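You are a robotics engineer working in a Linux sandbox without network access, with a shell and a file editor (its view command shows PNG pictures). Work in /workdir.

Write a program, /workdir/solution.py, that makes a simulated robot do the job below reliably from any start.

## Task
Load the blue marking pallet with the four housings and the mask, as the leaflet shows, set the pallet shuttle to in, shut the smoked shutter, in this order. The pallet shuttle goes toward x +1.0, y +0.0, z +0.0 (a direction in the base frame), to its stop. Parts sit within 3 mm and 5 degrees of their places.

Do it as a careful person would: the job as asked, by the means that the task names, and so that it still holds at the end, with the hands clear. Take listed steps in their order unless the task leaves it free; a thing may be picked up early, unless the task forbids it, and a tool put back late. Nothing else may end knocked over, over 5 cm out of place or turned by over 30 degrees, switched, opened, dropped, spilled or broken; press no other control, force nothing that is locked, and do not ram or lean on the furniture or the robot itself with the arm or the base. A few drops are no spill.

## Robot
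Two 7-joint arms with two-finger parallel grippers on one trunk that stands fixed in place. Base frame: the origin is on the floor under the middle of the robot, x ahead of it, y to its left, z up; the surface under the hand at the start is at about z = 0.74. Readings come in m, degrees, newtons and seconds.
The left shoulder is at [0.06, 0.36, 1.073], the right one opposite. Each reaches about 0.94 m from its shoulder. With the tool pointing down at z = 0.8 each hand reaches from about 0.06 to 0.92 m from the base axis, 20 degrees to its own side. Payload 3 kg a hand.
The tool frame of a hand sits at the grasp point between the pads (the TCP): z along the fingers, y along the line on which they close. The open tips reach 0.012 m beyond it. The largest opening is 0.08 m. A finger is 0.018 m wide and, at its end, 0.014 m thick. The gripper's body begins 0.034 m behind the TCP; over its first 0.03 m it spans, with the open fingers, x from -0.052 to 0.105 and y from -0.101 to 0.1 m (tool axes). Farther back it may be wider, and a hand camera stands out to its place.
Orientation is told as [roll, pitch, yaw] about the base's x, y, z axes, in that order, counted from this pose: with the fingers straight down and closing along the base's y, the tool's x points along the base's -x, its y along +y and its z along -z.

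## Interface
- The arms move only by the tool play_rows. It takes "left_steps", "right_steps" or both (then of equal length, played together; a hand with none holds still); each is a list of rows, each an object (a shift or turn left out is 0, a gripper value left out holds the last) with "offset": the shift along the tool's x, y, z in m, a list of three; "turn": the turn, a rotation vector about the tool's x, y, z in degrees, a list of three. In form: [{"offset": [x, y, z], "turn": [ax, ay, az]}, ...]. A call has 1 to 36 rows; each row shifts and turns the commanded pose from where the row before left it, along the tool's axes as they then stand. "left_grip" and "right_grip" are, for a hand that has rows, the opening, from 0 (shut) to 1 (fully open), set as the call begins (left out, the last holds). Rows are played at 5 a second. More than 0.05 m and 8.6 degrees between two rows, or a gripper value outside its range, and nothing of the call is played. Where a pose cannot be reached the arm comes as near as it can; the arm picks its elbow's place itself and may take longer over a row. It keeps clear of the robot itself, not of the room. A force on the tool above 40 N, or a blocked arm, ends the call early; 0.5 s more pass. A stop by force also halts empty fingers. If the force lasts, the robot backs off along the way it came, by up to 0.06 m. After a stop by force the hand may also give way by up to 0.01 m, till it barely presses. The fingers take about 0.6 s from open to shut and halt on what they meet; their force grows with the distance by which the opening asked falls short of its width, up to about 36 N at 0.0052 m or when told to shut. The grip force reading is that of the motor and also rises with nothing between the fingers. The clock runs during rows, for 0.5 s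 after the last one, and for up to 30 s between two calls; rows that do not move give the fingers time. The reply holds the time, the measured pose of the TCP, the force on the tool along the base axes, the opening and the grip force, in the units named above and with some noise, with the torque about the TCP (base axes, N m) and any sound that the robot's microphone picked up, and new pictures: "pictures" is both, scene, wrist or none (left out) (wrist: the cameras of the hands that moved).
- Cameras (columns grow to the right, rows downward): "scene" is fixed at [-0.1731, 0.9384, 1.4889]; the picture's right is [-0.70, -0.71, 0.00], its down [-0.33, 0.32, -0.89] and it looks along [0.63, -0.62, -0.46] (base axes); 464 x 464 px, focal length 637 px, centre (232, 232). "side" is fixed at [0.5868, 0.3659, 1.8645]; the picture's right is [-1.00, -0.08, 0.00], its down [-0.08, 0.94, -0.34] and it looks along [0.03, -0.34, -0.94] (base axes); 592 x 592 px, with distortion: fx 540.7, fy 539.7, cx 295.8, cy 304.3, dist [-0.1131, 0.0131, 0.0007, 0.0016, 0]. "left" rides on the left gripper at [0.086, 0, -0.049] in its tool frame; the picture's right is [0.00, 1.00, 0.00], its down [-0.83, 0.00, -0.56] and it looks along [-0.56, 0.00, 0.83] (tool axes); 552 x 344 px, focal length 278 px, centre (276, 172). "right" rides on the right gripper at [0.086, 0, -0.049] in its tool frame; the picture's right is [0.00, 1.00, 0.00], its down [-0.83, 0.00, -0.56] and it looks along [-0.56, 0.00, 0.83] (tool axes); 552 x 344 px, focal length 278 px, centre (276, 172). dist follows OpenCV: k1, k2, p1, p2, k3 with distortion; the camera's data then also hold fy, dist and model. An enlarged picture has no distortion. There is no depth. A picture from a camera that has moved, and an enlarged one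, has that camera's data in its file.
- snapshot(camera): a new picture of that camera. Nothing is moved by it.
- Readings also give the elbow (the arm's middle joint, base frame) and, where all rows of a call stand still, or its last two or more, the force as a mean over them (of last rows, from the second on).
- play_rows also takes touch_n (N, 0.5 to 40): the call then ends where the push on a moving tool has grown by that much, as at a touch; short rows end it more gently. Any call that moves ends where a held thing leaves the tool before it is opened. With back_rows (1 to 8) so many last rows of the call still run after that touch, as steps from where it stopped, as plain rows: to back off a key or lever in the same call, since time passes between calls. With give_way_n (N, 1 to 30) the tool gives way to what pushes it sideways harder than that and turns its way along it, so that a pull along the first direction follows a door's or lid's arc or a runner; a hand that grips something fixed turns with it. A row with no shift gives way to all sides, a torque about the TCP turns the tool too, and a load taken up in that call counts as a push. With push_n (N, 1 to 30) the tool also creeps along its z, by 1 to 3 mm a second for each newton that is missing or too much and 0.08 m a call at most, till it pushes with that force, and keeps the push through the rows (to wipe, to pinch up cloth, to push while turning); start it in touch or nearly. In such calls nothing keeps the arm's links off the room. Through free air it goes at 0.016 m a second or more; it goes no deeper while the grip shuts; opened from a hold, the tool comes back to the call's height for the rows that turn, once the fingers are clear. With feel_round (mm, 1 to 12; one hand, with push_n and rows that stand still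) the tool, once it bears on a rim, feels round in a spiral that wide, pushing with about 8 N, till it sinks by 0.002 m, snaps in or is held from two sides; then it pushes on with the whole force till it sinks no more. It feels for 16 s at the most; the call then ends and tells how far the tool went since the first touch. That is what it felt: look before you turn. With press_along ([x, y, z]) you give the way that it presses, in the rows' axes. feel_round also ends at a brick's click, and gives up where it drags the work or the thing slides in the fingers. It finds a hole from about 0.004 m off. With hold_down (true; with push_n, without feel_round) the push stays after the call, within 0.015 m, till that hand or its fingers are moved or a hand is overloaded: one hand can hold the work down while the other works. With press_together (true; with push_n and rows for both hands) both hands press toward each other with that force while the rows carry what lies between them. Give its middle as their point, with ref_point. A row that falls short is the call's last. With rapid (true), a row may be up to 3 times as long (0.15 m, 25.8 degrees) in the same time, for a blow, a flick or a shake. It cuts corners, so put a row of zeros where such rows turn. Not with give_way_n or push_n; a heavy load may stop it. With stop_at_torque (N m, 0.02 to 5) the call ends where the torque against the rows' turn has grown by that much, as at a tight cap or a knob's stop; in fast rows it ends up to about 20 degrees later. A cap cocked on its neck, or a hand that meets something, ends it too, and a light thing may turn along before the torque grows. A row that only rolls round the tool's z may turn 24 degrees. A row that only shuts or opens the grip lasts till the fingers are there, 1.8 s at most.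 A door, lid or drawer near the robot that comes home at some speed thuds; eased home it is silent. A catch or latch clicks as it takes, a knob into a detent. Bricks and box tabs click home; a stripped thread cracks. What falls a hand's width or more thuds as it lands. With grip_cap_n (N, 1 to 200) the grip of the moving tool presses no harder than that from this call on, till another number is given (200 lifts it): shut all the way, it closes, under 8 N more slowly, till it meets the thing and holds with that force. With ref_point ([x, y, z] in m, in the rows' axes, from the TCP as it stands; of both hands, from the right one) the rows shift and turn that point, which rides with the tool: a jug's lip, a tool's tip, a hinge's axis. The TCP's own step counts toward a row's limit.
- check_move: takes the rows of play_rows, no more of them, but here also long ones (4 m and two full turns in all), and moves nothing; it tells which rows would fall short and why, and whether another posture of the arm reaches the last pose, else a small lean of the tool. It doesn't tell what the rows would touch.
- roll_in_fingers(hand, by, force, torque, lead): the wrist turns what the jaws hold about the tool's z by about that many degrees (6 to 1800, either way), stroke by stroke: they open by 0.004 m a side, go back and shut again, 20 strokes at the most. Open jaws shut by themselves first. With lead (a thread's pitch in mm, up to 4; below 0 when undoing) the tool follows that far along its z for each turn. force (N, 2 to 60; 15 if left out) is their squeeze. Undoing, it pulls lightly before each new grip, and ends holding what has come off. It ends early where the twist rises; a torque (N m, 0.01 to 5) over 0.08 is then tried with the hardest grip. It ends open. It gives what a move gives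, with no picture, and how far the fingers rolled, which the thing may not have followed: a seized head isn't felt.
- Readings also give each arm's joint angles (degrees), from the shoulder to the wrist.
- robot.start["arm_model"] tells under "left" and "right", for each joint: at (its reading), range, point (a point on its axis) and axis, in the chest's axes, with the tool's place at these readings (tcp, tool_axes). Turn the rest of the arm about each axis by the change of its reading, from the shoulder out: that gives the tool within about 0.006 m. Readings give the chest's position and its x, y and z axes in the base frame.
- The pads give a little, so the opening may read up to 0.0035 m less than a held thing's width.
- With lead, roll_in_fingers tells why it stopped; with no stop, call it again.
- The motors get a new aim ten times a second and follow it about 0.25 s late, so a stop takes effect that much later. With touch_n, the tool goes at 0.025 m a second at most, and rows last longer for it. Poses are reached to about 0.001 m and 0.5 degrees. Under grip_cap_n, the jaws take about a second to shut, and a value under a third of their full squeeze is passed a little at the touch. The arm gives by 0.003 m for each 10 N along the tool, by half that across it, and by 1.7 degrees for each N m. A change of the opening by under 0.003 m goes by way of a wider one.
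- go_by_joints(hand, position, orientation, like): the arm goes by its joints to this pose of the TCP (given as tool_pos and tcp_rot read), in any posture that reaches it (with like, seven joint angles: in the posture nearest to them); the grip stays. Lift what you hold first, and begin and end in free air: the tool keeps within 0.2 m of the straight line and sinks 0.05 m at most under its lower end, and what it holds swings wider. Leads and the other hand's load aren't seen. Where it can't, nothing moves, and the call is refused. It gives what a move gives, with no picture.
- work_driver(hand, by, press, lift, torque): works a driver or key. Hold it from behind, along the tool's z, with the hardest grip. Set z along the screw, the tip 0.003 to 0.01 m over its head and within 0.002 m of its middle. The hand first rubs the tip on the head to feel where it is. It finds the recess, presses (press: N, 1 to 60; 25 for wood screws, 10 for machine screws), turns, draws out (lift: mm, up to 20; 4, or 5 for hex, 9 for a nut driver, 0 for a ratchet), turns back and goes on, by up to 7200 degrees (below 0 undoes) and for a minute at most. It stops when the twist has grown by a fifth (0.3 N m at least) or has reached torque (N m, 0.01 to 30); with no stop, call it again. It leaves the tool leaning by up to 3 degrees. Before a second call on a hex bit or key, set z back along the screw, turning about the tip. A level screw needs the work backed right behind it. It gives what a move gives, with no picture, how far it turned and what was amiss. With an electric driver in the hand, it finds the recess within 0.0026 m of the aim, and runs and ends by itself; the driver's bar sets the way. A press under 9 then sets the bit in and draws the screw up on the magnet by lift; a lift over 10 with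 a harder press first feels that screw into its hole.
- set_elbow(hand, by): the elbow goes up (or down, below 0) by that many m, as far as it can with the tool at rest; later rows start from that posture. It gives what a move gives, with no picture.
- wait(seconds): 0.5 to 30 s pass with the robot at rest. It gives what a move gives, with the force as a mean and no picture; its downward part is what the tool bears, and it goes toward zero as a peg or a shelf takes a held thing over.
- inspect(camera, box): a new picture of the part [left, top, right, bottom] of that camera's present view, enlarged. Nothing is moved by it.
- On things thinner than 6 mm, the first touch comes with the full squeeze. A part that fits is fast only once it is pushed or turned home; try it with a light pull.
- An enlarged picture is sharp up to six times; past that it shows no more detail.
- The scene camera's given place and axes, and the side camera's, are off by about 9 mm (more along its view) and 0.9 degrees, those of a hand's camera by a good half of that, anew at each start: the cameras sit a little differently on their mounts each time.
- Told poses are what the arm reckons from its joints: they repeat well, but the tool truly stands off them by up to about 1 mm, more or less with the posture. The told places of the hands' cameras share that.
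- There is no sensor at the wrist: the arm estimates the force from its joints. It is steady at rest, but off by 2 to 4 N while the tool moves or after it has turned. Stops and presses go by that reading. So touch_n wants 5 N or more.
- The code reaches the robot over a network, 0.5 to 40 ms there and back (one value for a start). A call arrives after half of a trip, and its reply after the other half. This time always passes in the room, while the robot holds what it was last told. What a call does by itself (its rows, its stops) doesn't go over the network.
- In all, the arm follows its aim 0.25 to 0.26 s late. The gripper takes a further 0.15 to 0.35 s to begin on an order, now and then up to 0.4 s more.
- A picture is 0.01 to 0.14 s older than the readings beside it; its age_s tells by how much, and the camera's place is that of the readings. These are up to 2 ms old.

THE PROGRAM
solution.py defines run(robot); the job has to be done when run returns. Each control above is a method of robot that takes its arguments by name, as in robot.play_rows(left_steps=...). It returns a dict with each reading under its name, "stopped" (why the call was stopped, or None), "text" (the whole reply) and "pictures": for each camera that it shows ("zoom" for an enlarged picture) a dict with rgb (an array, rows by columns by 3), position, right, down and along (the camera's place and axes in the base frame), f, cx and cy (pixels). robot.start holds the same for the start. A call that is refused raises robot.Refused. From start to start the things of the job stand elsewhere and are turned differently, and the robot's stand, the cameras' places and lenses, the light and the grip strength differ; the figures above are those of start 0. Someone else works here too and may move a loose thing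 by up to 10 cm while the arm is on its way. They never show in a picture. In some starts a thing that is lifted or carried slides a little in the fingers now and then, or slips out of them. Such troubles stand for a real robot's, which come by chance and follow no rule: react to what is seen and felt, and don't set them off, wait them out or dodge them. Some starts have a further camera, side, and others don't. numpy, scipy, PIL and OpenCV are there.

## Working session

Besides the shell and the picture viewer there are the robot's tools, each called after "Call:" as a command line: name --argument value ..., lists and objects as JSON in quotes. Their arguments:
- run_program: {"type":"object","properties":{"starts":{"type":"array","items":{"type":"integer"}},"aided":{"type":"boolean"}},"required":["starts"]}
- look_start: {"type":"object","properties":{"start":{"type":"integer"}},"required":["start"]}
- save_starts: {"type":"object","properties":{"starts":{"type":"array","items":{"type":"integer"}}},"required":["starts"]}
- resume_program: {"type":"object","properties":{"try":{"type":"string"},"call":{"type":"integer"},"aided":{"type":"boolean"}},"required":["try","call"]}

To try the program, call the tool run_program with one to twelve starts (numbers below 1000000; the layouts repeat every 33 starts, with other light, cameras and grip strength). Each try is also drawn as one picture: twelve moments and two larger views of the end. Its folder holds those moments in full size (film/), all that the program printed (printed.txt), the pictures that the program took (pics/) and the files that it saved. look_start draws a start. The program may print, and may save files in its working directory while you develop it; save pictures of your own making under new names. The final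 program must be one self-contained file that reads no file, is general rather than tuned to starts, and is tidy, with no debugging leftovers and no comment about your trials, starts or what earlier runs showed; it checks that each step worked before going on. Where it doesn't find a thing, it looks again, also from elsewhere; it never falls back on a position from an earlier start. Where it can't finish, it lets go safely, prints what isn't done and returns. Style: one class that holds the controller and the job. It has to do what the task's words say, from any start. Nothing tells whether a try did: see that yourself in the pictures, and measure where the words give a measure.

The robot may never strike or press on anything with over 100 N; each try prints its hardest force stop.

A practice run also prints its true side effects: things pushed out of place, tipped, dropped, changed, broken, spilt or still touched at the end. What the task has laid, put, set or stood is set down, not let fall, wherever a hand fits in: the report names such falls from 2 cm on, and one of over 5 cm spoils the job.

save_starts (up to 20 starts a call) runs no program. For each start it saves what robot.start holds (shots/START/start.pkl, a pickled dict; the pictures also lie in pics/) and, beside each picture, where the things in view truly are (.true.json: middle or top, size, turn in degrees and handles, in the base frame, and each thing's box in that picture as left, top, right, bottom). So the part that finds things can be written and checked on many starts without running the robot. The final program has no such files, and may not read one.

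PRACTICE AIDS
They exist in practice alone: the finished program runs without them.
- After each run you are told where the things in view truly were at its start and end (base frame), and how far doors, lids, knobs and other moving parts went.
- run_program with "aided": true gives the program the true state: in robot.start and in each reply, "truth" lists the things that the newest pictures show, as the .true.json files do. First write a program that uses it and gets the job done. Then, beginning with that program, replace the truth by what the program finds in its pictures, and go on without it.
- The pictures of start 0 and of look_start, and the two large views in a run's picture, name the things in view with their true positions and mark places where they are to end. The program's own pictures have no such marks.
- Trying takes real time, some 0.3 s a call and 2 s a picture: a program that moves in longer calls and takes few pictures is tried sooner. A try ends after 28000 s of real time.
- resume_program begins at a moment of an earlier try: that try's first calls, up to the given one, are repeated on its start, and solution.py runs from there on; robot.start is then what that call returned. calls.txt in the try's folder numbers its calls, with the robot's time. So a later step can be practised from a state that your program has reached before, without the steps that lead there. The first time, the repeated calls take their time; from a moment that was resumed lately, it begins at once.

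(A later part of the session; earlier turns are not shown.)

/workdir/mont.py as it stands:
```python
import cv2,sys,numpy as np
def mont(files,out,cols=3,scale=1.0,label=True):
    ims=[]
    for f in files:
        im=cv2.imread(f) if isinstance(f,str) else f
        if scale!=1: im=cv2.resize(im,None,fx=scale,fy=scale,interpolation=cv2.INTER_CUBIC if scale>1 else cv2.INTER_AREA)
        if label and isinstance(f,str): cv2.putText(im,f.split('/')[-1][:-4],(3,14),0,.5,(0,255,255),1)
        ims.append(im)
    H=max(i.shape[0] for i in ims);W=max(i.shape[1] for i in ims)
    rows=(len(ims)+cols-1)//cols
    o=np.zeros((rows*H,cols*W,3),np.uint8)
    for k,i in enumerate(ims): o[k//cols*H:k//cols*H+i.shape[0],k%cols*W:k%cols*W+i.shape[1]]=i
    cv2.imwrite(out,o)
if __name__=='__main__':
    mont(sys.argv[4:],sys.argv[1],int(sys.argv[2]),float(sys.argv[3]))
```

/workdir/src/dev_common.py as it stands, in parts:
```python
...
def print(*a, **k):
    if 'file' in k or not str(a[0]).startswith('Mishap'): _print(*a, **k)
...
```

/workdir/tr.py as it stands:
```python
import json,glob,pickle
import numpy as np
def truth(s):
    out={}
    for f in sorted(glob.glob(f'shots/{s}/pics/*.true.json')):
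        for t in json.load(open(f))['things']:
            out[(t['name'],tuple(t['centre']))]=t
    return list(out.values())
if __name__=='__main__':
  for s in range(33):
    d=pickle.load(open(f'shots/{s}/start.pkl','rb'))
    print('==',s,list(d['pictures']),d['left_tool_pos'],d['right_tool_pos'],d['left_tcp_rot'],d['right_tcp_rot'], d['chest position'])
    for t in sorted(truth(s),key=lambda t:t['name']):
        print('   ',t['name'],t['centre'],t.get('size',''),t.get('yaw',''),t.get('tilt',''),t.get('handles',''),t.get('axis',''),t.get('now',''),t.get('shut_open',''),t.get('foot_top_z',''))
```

```bash
cd /workdir && awk -F'[][]' '$2>=235 && $2<=345' runs/016_start0/log.txt | sed 's/  */ /g' | grep -v 'touch right' | cut -c1-170 | head -60
```

```text
[235] j right [531.35 14.92 805.1 180. 45. 0. ] [98.3, 56.1, -54.5, 131.3, -7.5, -13.0, -104.2]
[239] lower [-2.67 0.48 0.56] [-0.1, -0.7, 0.1] True
[249] j right [555.19 39.92 999.92 0. -0. 0. ] [97.4, 42.5, -71.9, 102.0, 44.0, 69.0, 12.3]
[254] j right [ 685.19 -40.08 1009.92 90. -0. 0. ] [64.8, 41.6, -51.8, 83.5, 33.9, 71.4, -81.2]
[257] j right [ 555.19 -110.08 1109.92 0. -0. 0. ] [111.3, 32.2, -97.7, 112.3, 33.8, 75.0, 2.5]
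[260] j right [ 620. -360. 1140. 0. -0. 0.] [85.5, 20.8, -95.1, 108.4, 22.2, 74.7, -16.4]
[260] UNTWIST right [85.5, 20.8, -95.1, 108.4, 22.2, 74.7, -16.4]
[263] UNTWISTED right [13.5, -0.3, -13.4, 108.6, 0.0, 71.7, -0.1] None
[266] j right [ 555.19 -110.08 1109.92 0. -0. 0. ] [25.4, -0.1, 1.4, 112.7, 0.0, 67.4, 26.6]
[269] j right [ 360. -520. 1120. 0. -0. 0.] [4.0, -44.7, -26.1, 147.2, -18.6, 75.3, -10.4]
[272] j left [555.19 139.92 999.92 0. -0. 0. ] [14.2, 3.5, 10.0, 125.3, -0.8, 51.4, 24.5]
[276] j left [ 685.19 219.92 1009.92 -90. -0. 0. ] [1.9, 19.2, 12.0, 102.4, -4.7, 59.1, -74.6]
[276] fit 67 silver housing [527.47 15.95 752.47] [179.98 -0.19 90.76] sup 0.98
[276] fit 68 silver housing [527.16 14.39 751.21] [-179.13 -0.46 90.83] sup 0.91
[276] fit 69 silver housing [526.6 15.71 752.72] [-179.88 -0.67 90.74] sup 0.95
[276] fit 70 silver housing [527.78 15.77 751.39] [179.98 0.1 90.33] sup 0.95
[276] fit 71 silver housing [528.02 15.02 751. ] [179.97 0.15 90.45] sup 1.0
[276] fit 67 silver housing [527.46 15.94 752.49] [-0.04 -0.25 90.78] sup 0.95
[276] fit 68 silver housing [527.17 14.39 751.24] [ 0.82 -0.46 90.87] sup 0.92
[276] fit 69 silver housing [526.61 15.71 752.69] [ 0.12 -0.67 90.74] sup 0.9
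[276] fit 70 silver housing [527.78 15.76 751.35] [-0.03 0.1 90.32] sup 0.97
[276] fit 71 silver housing [528. 14.96 750.89] [-0.05 0.14 90.49] sup 0.99
[276] fit 67 silver housing [527.45 15.96 752.47] [-85.38 -0.16 90.72] sup 0.69
[276] fit 68 silver housing [527.6 14.7 750.66] [-87.98 -1.59 90.07] sup 0.54
[276] fit 69 silver housing [527.94 16.17 751.24] [-90.99 -1.78 90.72] sup 0.62
[276] fit 70 silver housing [527.67 15.73 751.71] [-85.77 1.54 89.8 ] sup 0.55
[276] fit 71 silver housing [528.18 16.39 751.31] [-91.59 -0.12 90.7 ] sup 0.61
[276] fit 67 silver housing [526.77 15.94 752.31] [90.7 -0.19 90.79] sup 0.81
[276] fit 68 silver housing [527.61 14.69 750.67] [92.02 -1.58 90.05] sup 0.46
[276] fit 69 silver housing [527.97 16.19 751.15] [89.01 -1.77 90.7 ] sup 0.67
[276] fit 70 silver housing [526.85 15.51 751.04] [89.28 1.53 90.19] sup 0.65
[276] fit 71 silver housing [528.18 16.39 751.32] [88.32 -0.14 90.62] sup 0.55
[276] SEARCH holes [ 0. 2.24 0.03 -0.15]
[276] fit 67 silver housing [527.47 15.95 752.47] [179.98 -0.19 90.76] sup 0.98
[276] fit 68 silver housing [527.16 14.39 751.21] [-179.13 -0.46 90.83] sup 0.91
[276] fit 69 silver housing [526.6 15.71 752.72] [-179.88 -0.67 90.74] sup 0.95
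[276] fit 70 silver housing [527.78 15.77 751.39] [179.98 0.1 90.33] sup 0.95
[276] fit 71 silver housing [528.02 15.02 751. ] [179.97 0.15 90.45] sup 1.0
[276] fit 67 silver housing [527.46 15.94 752.49] [-0.04 -0.25 90.78] sup 0.95
[276] fit 68 silver housing [527.17 14.39 751.24] [ 0.82 -0.46 90.87] sup 0.92
[276] fit 69 silver housing [526.61 15.71 752.69] [ 0.12 -0.67 90.74] sup 0.9
[276] fit 70 silver housing [527.78 15.76 751.35] [-0.03 0.1 90.32] sup 0.97
[276] fit 71 silver housing [528. 14.96 750.89] [-0.05 0.14 90.49] sup 0.99
[276] fit 67 silver housing [527.45 15.96 752.47] [-85.38 -0.16 90.72] sup 0.69
[276] fit 68 silver housing [527.6 14.7 750.66] [-87.98 -1.59 90.07] sup 0.54
[276] fit 69 silver housing [527.94 16.17 751.24] [-90.99 -1.78 90.72] sup 0.62
[276] fit 70 silver housing [527.67 15.73 751.71] [-85.77 1.54 89.8 ] sup 0.55
[276] fit 71 silver housing [528.18 16.39 751.31] [-91.59 -0.12 90.7 ] sup 0.61
[276] fit 67 silver housing [526.77 15.94 752.31] [90.7 -0.19 90.79] sup 0.81
[276] fit 68 silver housing [527.61 14.69 750.67] [92.02 -1.58 90.05] sup 0.46
[276] fit 69 silver housing [527.97 16.19 751.15] [89.01 -1.77 90.7 ] sup 0.67
[276] fit 70 silver housing [526.85 15.51 751.04] [89.28 1.53 90.19] sup 0.65
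[276] fit 71 silver housing [528.18 16.39 751.32] [88.32 -0.14 90.62] sup 0.55
[276] SEARCH silver housing guess [540.19 14.92 756.26] found [527.8 15.66 751.48] tilt 0.59 mark 0.66 [67, 68, 69, 70, 71]
[276] plan silver housing left [526.22 15.57 766.52 0.32 -19.5 0.31] [685.48 108.39 796.95 -89.96 -20. -0. ] 0.01 slant 0.59 0.0
[286] j left [526.22 15.57 806.52 0.32 -19.5 0.31] [59.3, 30.5, -22.1, 129.8, -16.2, 7.2, 57.4]
[289] fit 72 silver housing [527.27 15.31 751.71] [-0.31 -0.08 90.32] sup 0.95
[294] picked 39.0 [522.9 15.7 767. ]
[299] j left [665.48 108.39 836.95 -89.96 -20. -0. ] [-24.6, 48.1, 46.9, 108.1, -24.7, 33.2, -59.5]
[299] fit 73 silver housing [662.51 104.09 821.59] [ 0.09 -0.01 0.09] sup 0.71
```

```bash
cd /workdir && awk -F'[][]' '$2>=299 && $2<=412' runs/016_start0/log.txt | sed 's/  */ /g' | cut -c1-150 | head -50; grep -n 'DROP\|TROUBLE' runs/016_start0/log.txt | head -5
```

```text
[299] j left [665.48 108.39 836.95 -89.96 -20. -0. ] [-24.6, 48.1, 46.9, 108.1, -24.7, 33.2, -59.5]
[299] fit 73 silver housing [662.51 104.09 821.59] [ 0.09 -0.01 0.09] sup 0.71
[299] fit 73 silver housing [662.52 98.38 818.07] [10.8 -0.07 0.09] sup 0.85
[299] hold change [-4.24 -0. 5.4 ] [-0.07 10.8 0.03] 0.85
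[299] fit 73 pallet [685.31 89.31 779.98] [ 0. -0. -0.25] sup 1.0
[299] fit 73 pallet [685.3 89.3 779.98] [ 0. -0. -0.27] sup 1.0
[309] touch left [685.4 120.1 807.7] goal [687.23 119.56 794.77] [-0.4, -0.6, 1.1] [-30.0, 58.9, 50.4, 103.8, -21.3, 30.9, -70.2] stopped in row 5 (le
[309] lower [-0.07 0.31 9.02] [-0.4, -0.6, 1.1] True
[310] touch left [685.8 120.1 807.7] goal [687.23 119.56 794.68] [-0.2, 0.3, 0.5] [-29.9, 58.9, 50.4, 103.7, -21.3, 30.9, -70.2] stopped in row 4 (lef
[310] lower [0.33 0.31 9.02] [-0.2, 0.3, 0.5] True
[313] j left [665.47 119.79 838.68 -90.26 -30.79 -0.07] [-33.7, 53.8, 53.5, 110.2, -20.1, 30.2, -68.9]
[313] fit 74 silver housing [662.97 106.89 821.68] [ 0.3 0.18 -0.54] sup 0.81
[313] fit 74 silver housing [662.94 108.68 821.68] [ 0.28 0.18 -0.53] sup 0.82
[313] hold change [-0.12 -0.02 0.02] [-0. 0.01 -0.01] 0.81
[313] fit 74 pallet [685.35 89.71 780.02] [ 0.01 -0. -0.23] sup 0.98
[313] fit 74 pallet [685.35 89.73 780.02] [ 0.01 -0. -0.23] sup 0.98
[323] touch left [686.1 120.5 807.6] goal [687.9 120.06 795.02] [0.5, 0.3, 1.0] [-29.7, 58.6, 50.0, 103.8, -20.8, 30.5, -70.1] stopped in row 5 (left 
[323] lower [0.58 0.19 8.93] [0.5, 0.3, 1.0] True
[324] touch left [686.3 120.3 807.5] goal [687.9 120.06 794.68] [-0.1, 0.9, 0.5] [-29.7, 58.6, 50.0, 103.8, -20.7, 30.6, -70.1] stopped in row 4 (left
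[324] lower [ 0.78 -0.01 8.83] [-0.1, 0.9, 0.5] True
[327] j left [665.52 120.31 838.67 -90.25 -30.8 -0.07] [-33.5, 53.6, 53.3, 110.2, -19.6, 30.1, -69.3]
[327] fit 75 silver housing [663.3 107.15 821.48] [ 0.32 0.06 -0.59] sup 0.82
[327] fit 75 silver housing [663.23 108.94 821.48] [ 0.35 0.08 -0.58] sup 0.78
[327] hold change [-0.04 0.01 0.02] [-0.04 0.02 0.02] 0.82
[327] fit 75 pallet [685.33 89.68 779.94] [ 0.01 -0. -0.24] sup 0.96
[327] fit 75 pallet [685.33 89.68 779.94] [ 0.01 -0. -0.24] sup 0.96
[337] touch left [685.7 121.3 807.6] goal [687.42 120.26 794.54] [0.1, 0.8, 1.1] [-29.7, 58.4, 49.9, 103.9, -20.4, 30.5, -70.8] stopped in row 5 (left
[337] lower [0.2 0.27 9.01] [0.1, 0.8, 1.1] True
[338] touch left [685.7 121.2 807.6] goal [687.42 120.26 794.61] [0.6, 0.1, 0.2] [-29.7, 58.4, 49.9, 103.9, -20.4, 30.5, -70.9] stopped in row 3 (left
[338] lower [0.2 0.17 9.01] [0.6, 0.1, 0.2] True
[341] j left [665.5 121.03 838.59 -90.25 -30.82 -0.11] [-33.7, 53.5, 53.3, 110.3, -18.9, 30.1, -69.8]
[341] fit 76 silver housing [662.96 108.03 821.55] [ 0.04 0.29 -0.44] sup 0.82
[341] fit 76 silver housing [662.94 110.31 821.55] [ 0.1 0.3 -0.44] sup 0.78
[341] hold change [-0.03 0. 0.02] [-0.02 0.01 0.01] 0.82
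[341] fit 76 pallet [685.28 89.66 779.97] [ 0.01 -0. -0.21] sup 0.98
[341] fit 76 pallet [685.28 89.66 779.97] [ 0.01 -0. -0.21] sup 0.98
[350] touch left [685.7 118.8 806.7] goal [687.81 118.94 794.64] [-1.2, 0.5, 1.2] [-29.4, 58.6, 49.8, 103.9, -20.0, 30.1, -71.3] stopped in row 5 (lef
[350] lower [ 0.26 -0.85 8.08] [-1.2, 0.5, 1.2] True
[352] touch left [685.2 118.7 806.4] goal [687.81 118.94 794.63] [0.7, -1.5, 1.2] [-29.4, 58.6, 49.8, 104.0, -19.9, 30.0, -71.3] stopped in row 4 (lef
[352] lower [-0.24 -0.95 7.78] [0.7, -1.5, 1.2] True
[355] j left [665.44 119.65 838.62 -90.22 -30.83 -0.13] [-33.2, 53.2, 52.9, 110.4, -18.6, 29.9, -69.9]
[355] fit 77 silver housing [662.88 107.35 821.3 ] [ 0.25 0.11 -0.54] sup 0.82
[355] fit 77 silver housing [662.89 107.23 821.29] [ 0.24 0.1 -0.54] sup 0.82
[355] hold change [-0.03 -0. 0.02] [-0.01 0.01 0. ] 0.82
[355] fit 77 pallet [685.12 90.45 779.95] [ 0. -0.01 -0.32] sup 0.97
[355] fit 77 pallet [685.11 90.51 779.97] [ 0. -0.01 -0.33] sup 0.97
[364] touch left [686.9 121.8 807.6] goal [688.71 120.88 795.54] [-0.8, 0.0, 0.2] [-29.5, 58.2, 49.6, 103.9, -19.3, 30.2, -71.3] stopped in row 5 (lef
[364] lower [0.86 0.62 9.01] [-0.8, 0.0, 0.2] True
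[366] touch left [687.3 121.9 807.6] goal [688.71 120.88 794.57] [-1.0, -0.1, -0.7] [-29.4, 58.2, 49.6, 103.8, -19.3, 30.3, -71.4] stopped in row 4 (l
[366] lower [1.26 0.72 9.01] [-1.0, -0.1, -0.7] True
53:[118] DROP silver housing [   3.07 -125.28   54.5 ]
54:[118] TROUBLE (dropped)
284:[411] TROUBLE the silver housing does not go into its place
368:[522] DROP black housing [-33.43 -11.05  53.51]
369:[522] TROUBLE (dropped)
```

```bash
cd /workdir && cat vv.py | head -30; cat off.py | head -40
```

```text
import pickle,glob,sys,cv2,numpy as np
from mont import mont
def load(run,n):
    return pickle.load(open(f'runs/{run}/view{n:03d}.pkl','rb'))
def img(run,n,lab=True):
    d=load(run,n); im=np.ascontiguousarray(d['image'][...,::-1])
    if lab: cv2.putText(im,f'{run} {n} {d["hand"]}',(3,14),0,.5,(0,255,255),1)
    return im
if __name__=='__main__':
    out,cols,scale=sys.argv[1],int(sys.argv[2]),float(sys.argv[3])
    ims=[]
    for a in sys.argv[4:]:
        run,ns=a.split(':')
        for n in ns.split(','): ims.append(img(run,int(n)))
    mont(ims,out,cols,scale)
import pickle,glob,sys,cv2,numpy as np,importlib
from types import SimpleNamespace
from tr import truth
import core
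from core import *
np.set_printoptions(suppress=True, precision=2, linewidth=220)
class Fake:
    def __init__(s,n): s.start=pickle.load(open(f'shots/{n%33}/start.pkl','rb'))
def job(n):
    j=MarkingJob(Fake(n)); j.dbg=lambda *a:None
    return j
def view(run,n):
    d=pickle.load(open(f'runs/{run}/view{n:03d}.pkl','rb')); d['image']=d['image'].astype(np.float32)
    return SimpleNamespace(**d)
def true_poses(n):
    out={}
    for t in truth(n%33):
        out[t['name']]=t
    return out
```

```bash
cd /workdir && cat ov.py | head -40
```

```text
from off import *
from mont import mont
def fits(run):
    out=[]; f=open(f'runs/{run}/fits.pkl','rb')
    while True:
        try: out.append(pickle.load(f))
        except EOFError: return out
def overlay(j,v,items,scale=1.5,gain=1.0):
    im=cv2.resize(np.clip(v.image[...,::-1]*gain,0,255).astype(np.uint8),None,fx=scale,fy=scale,interpolation=cv2.INTER_CUBIC)
    for thing,pose,others in items:
        e=j.visible_edges(v,thing,pose,others)
        for p in (j.project(v,j.apply(pose,e[:,0]))+.5)*scale-.5:
            if np.abs(p).max()<5000: cv2.circle(im,(int(p[0]*16),int(p[1]*16)),16,(0,255,255) if thing.name=='pallet' else (0,255,0),-1,cv2.LINE_AA,4)
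    return im
if __name__=='__main__':
    cols,scale=int(sys.argv[1]),float(sys.argv[2]); ims=[]
    for a in sys.argv[3:]:
        run,ns=a.split(':'); j=job(int(run.split('start')[1])); F=fits(run); th={t.name:t for t in j.parts+[j.pallet]+list(getattr(j,'controls',[]))}
        for n in ns.split(','):
            raw=n.endswith('r'); n=int(n.rstrip('r')); v=view(run,n)
            last={f[1]:f for f in F if f[0]==n}
            im=overlay(j,v,[] if raw else [(th[f[1]],f[3],f[5]) for f in last.values() if f[1] in th],scale,1.4)
            cv2.putText(im,f'{run} {n}',(3,14),0,.5,(255,255,255),1); ims.append(im)
    mont(ims,'v/a.png',cols)
```

```bash
cd /workdir && python3 ov.py 2 1.4 016_start0:74,74r
```

```text
(no output)
```

View /workdir/v/a.png

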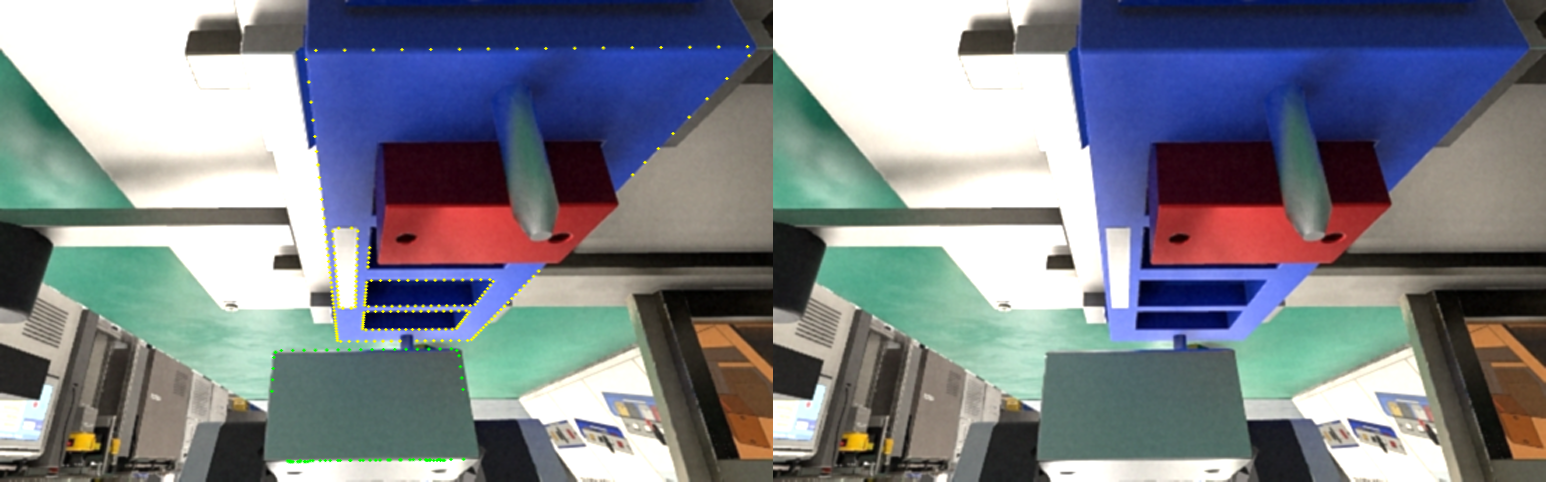

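```bash
cd /workdir && cat > ins.py <<'E'
import re,glob,sys,collections,numpy as np
c=collections.Counter()
for f in sorted(sum((glob.glob(f'runs/{g}/log.txt') for g in sys.argv[1:]),[])):
    ch=[];pl=''
    for l in open(f):
        if '] plan' in l: ch=[]; pl=re.sub(r'\s+',' ',re.sub(r'(\d)\.\d*',r'\1',l))[:95]
        if 'picked' in l: w=l.split()[2]
        if 'hold change' in l: ch.append(np.array(re.findall(r'-?\d+\.\d*',l),float))
        if ch and ('shows' in l or 'TROUBLE' in l):
            ok='shows' in l; c[len(ch),ok]+=1
            if len(ch)>1 or np.abs(ch[0][:6]).max()>2 or ch[0][6]<0.7 or not ok: print(f.split('/')[1],pl,'w',w,'|',len(ch),ok or l[14:60].strip(),[tuple(np.round(x[[0,2,4,6]],1).tolist()) for x in ch[:3]])
            ch=[]
print(sorted(c.items()))
E
python3 ins.py '00[89]_*' '01*'
```

```text
011_start21 [48] plan red housing left [ 577 167 766 -141 32 ] [535 35 797 -90 32 ] 0  w 39.5 | 1 o hand can bring the silver housing to its pla [(-0.6, 0.6, -0.7, 0.9)]
011_start23 [50] plan red housing left [822 395 764 56 -10 ] [784 89 795 -90 -10 ] 0  w 39.1 | 1 o hand can bring the silver housing to its pla [(-1.0, -0.0, 0.1, 0.8)]
011_start3 [73] plan red housing left [310 156 763 -77 -0 ] [435 38 793 -90 -0 ] 0  w 39.3 | 1 no hand can bring the silver housing to its pl [(-2.5, 2.2, 0.5, 0.9)]
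013_start35 [84] plan silver housing right [ 436 -232 763 134 0 ] [484 56 794 90 0 ] 0  w 39.3 | 1 the right hand fell short of its aim [] [484.9 [(-0.1, -0.0, -0.1, 0.7)]
013_start35 [128] plan black housing left [559 395 763 -15 -0 ] [486 23 794 -89 -0 ] 0  w 39.1 | 2 True [(-1.2, -0.2, 0.1, 0.8), (-0.0, 0.0, -0.0, 0.8)]
013_start35 [181] plan gold housing right [ 460 -168 764 64 -10 ] [485 -8 796 89 -10 ] 0  w 39.1 | 4 True [(0.2, 0.0, -0.2, 0.8), (-0.0, -0.0, -0.2, 0.7), (-0.0, 0.0, -0.2, 0.7)]
013_start41 [111] plan black housing left [ 598 310 763 -153 0 ] [734 23 793 -90 -0 ] 0  w 39.1 | 2 True [(-0.9, 0.8, 0.0, 0.9), (0.4, 2.7, 2.6, 0.9)]
013_start45 [86] plan silver housing right [ 543 -149 763 56 0 ] [684 57 794 90 0 ] 0  w 39.2 | 1 True [(0.0, 0.0, 0.0, 0.7)]
015_start0 [102] plan silver housing right [ 622 -159 763 122 -0 -0 ] [685 106 794 90 -0 -0 ] 0  w 39.0 | 1 True [(-0.7, -0.1, -2.3, 0.9)]
015_start2 [86] plan red housing left [346 219 764 -69 10 0 ] [484 86 795 -89 10 0 ] 0  w 39.2 | 1 True [(-0.8, 2.3, -3.8, 1.0)]
015_start2 [122] plan silver housing right [ 434 -234 763 134 0 0 ] [484 57 794 89 -0 -0 ] 0  w 39.2 | 1 the right hand fell short of its aim [] [484.9 [(0.0, -0.3, -2.8, 0.8)]
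015_start2 [195] plan black housing left [454 282 763 -38 -0 -0 ] [485 22 794 -89 -0 0 ] 0  w 39.2 | 1 True [(-1.1, 3.7, 2.1, 0.8)]
015_start6 [154] plan black housing left [488 72 763 -45 0 0 ] [634 -26 794 -90 -0 -0 ] 0  w 39.1 | 1 the left hand fell short of its aim [] [634.93 [(-2.0, 0.4, -0.2, 0.8)]
016_start0 [276] plan silver housing left [526 15 766 0 -19 0] [685 108 796 -89 -20 -0 ] 0 slant 0 0  w 39.0 | 8 the silver housing does not go into its place [(-4.2, 5.4, 10.8, 0.8), (-0.1, 0.0, 0.0, 0.8), (-0.0, 0.0, 0.0, 0.8)]
016_start0 [1292] plan black housing right [529 166 766 -1 -19 -0] [685 71 796 89 -20 -0] 0 slant 0 0  w 39.0 | 1 True [(-0.4, 5.7, 16.4, 0.8)]
016_start12 [313] plan silver housing right [ 541 -150 763 56 0 -0 ] [685 57 794 89 0 -0 ] 0 slant 0 0  w 39.1 | 1 True [(0.2, 0.1, -0.0, 0.7)]
016_start12 [422] plan black housing left [653 153 772 -86 -0 -1 ] [684 22 794 -90 -0 -0 ] 0 slant 1 0  w 39.1 | 2 True [(0.2, 0.2, -0.0, 0.8), (-0.1, 0.1, 0.0, 0.8)]
016_start2 [338] plan silver housing left [ 475 8 803 -139 1 -0] [485 57 794 -90 -0 -0 ] 0 slant 1 0  w 39.4 | 1 True [(0.3, 4.7, -4.8, 0.8)]
[((1, False), 6), ((1, True), 69), ((2, True), 3), ((4, True), 1), ((8, False), 1)]
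```

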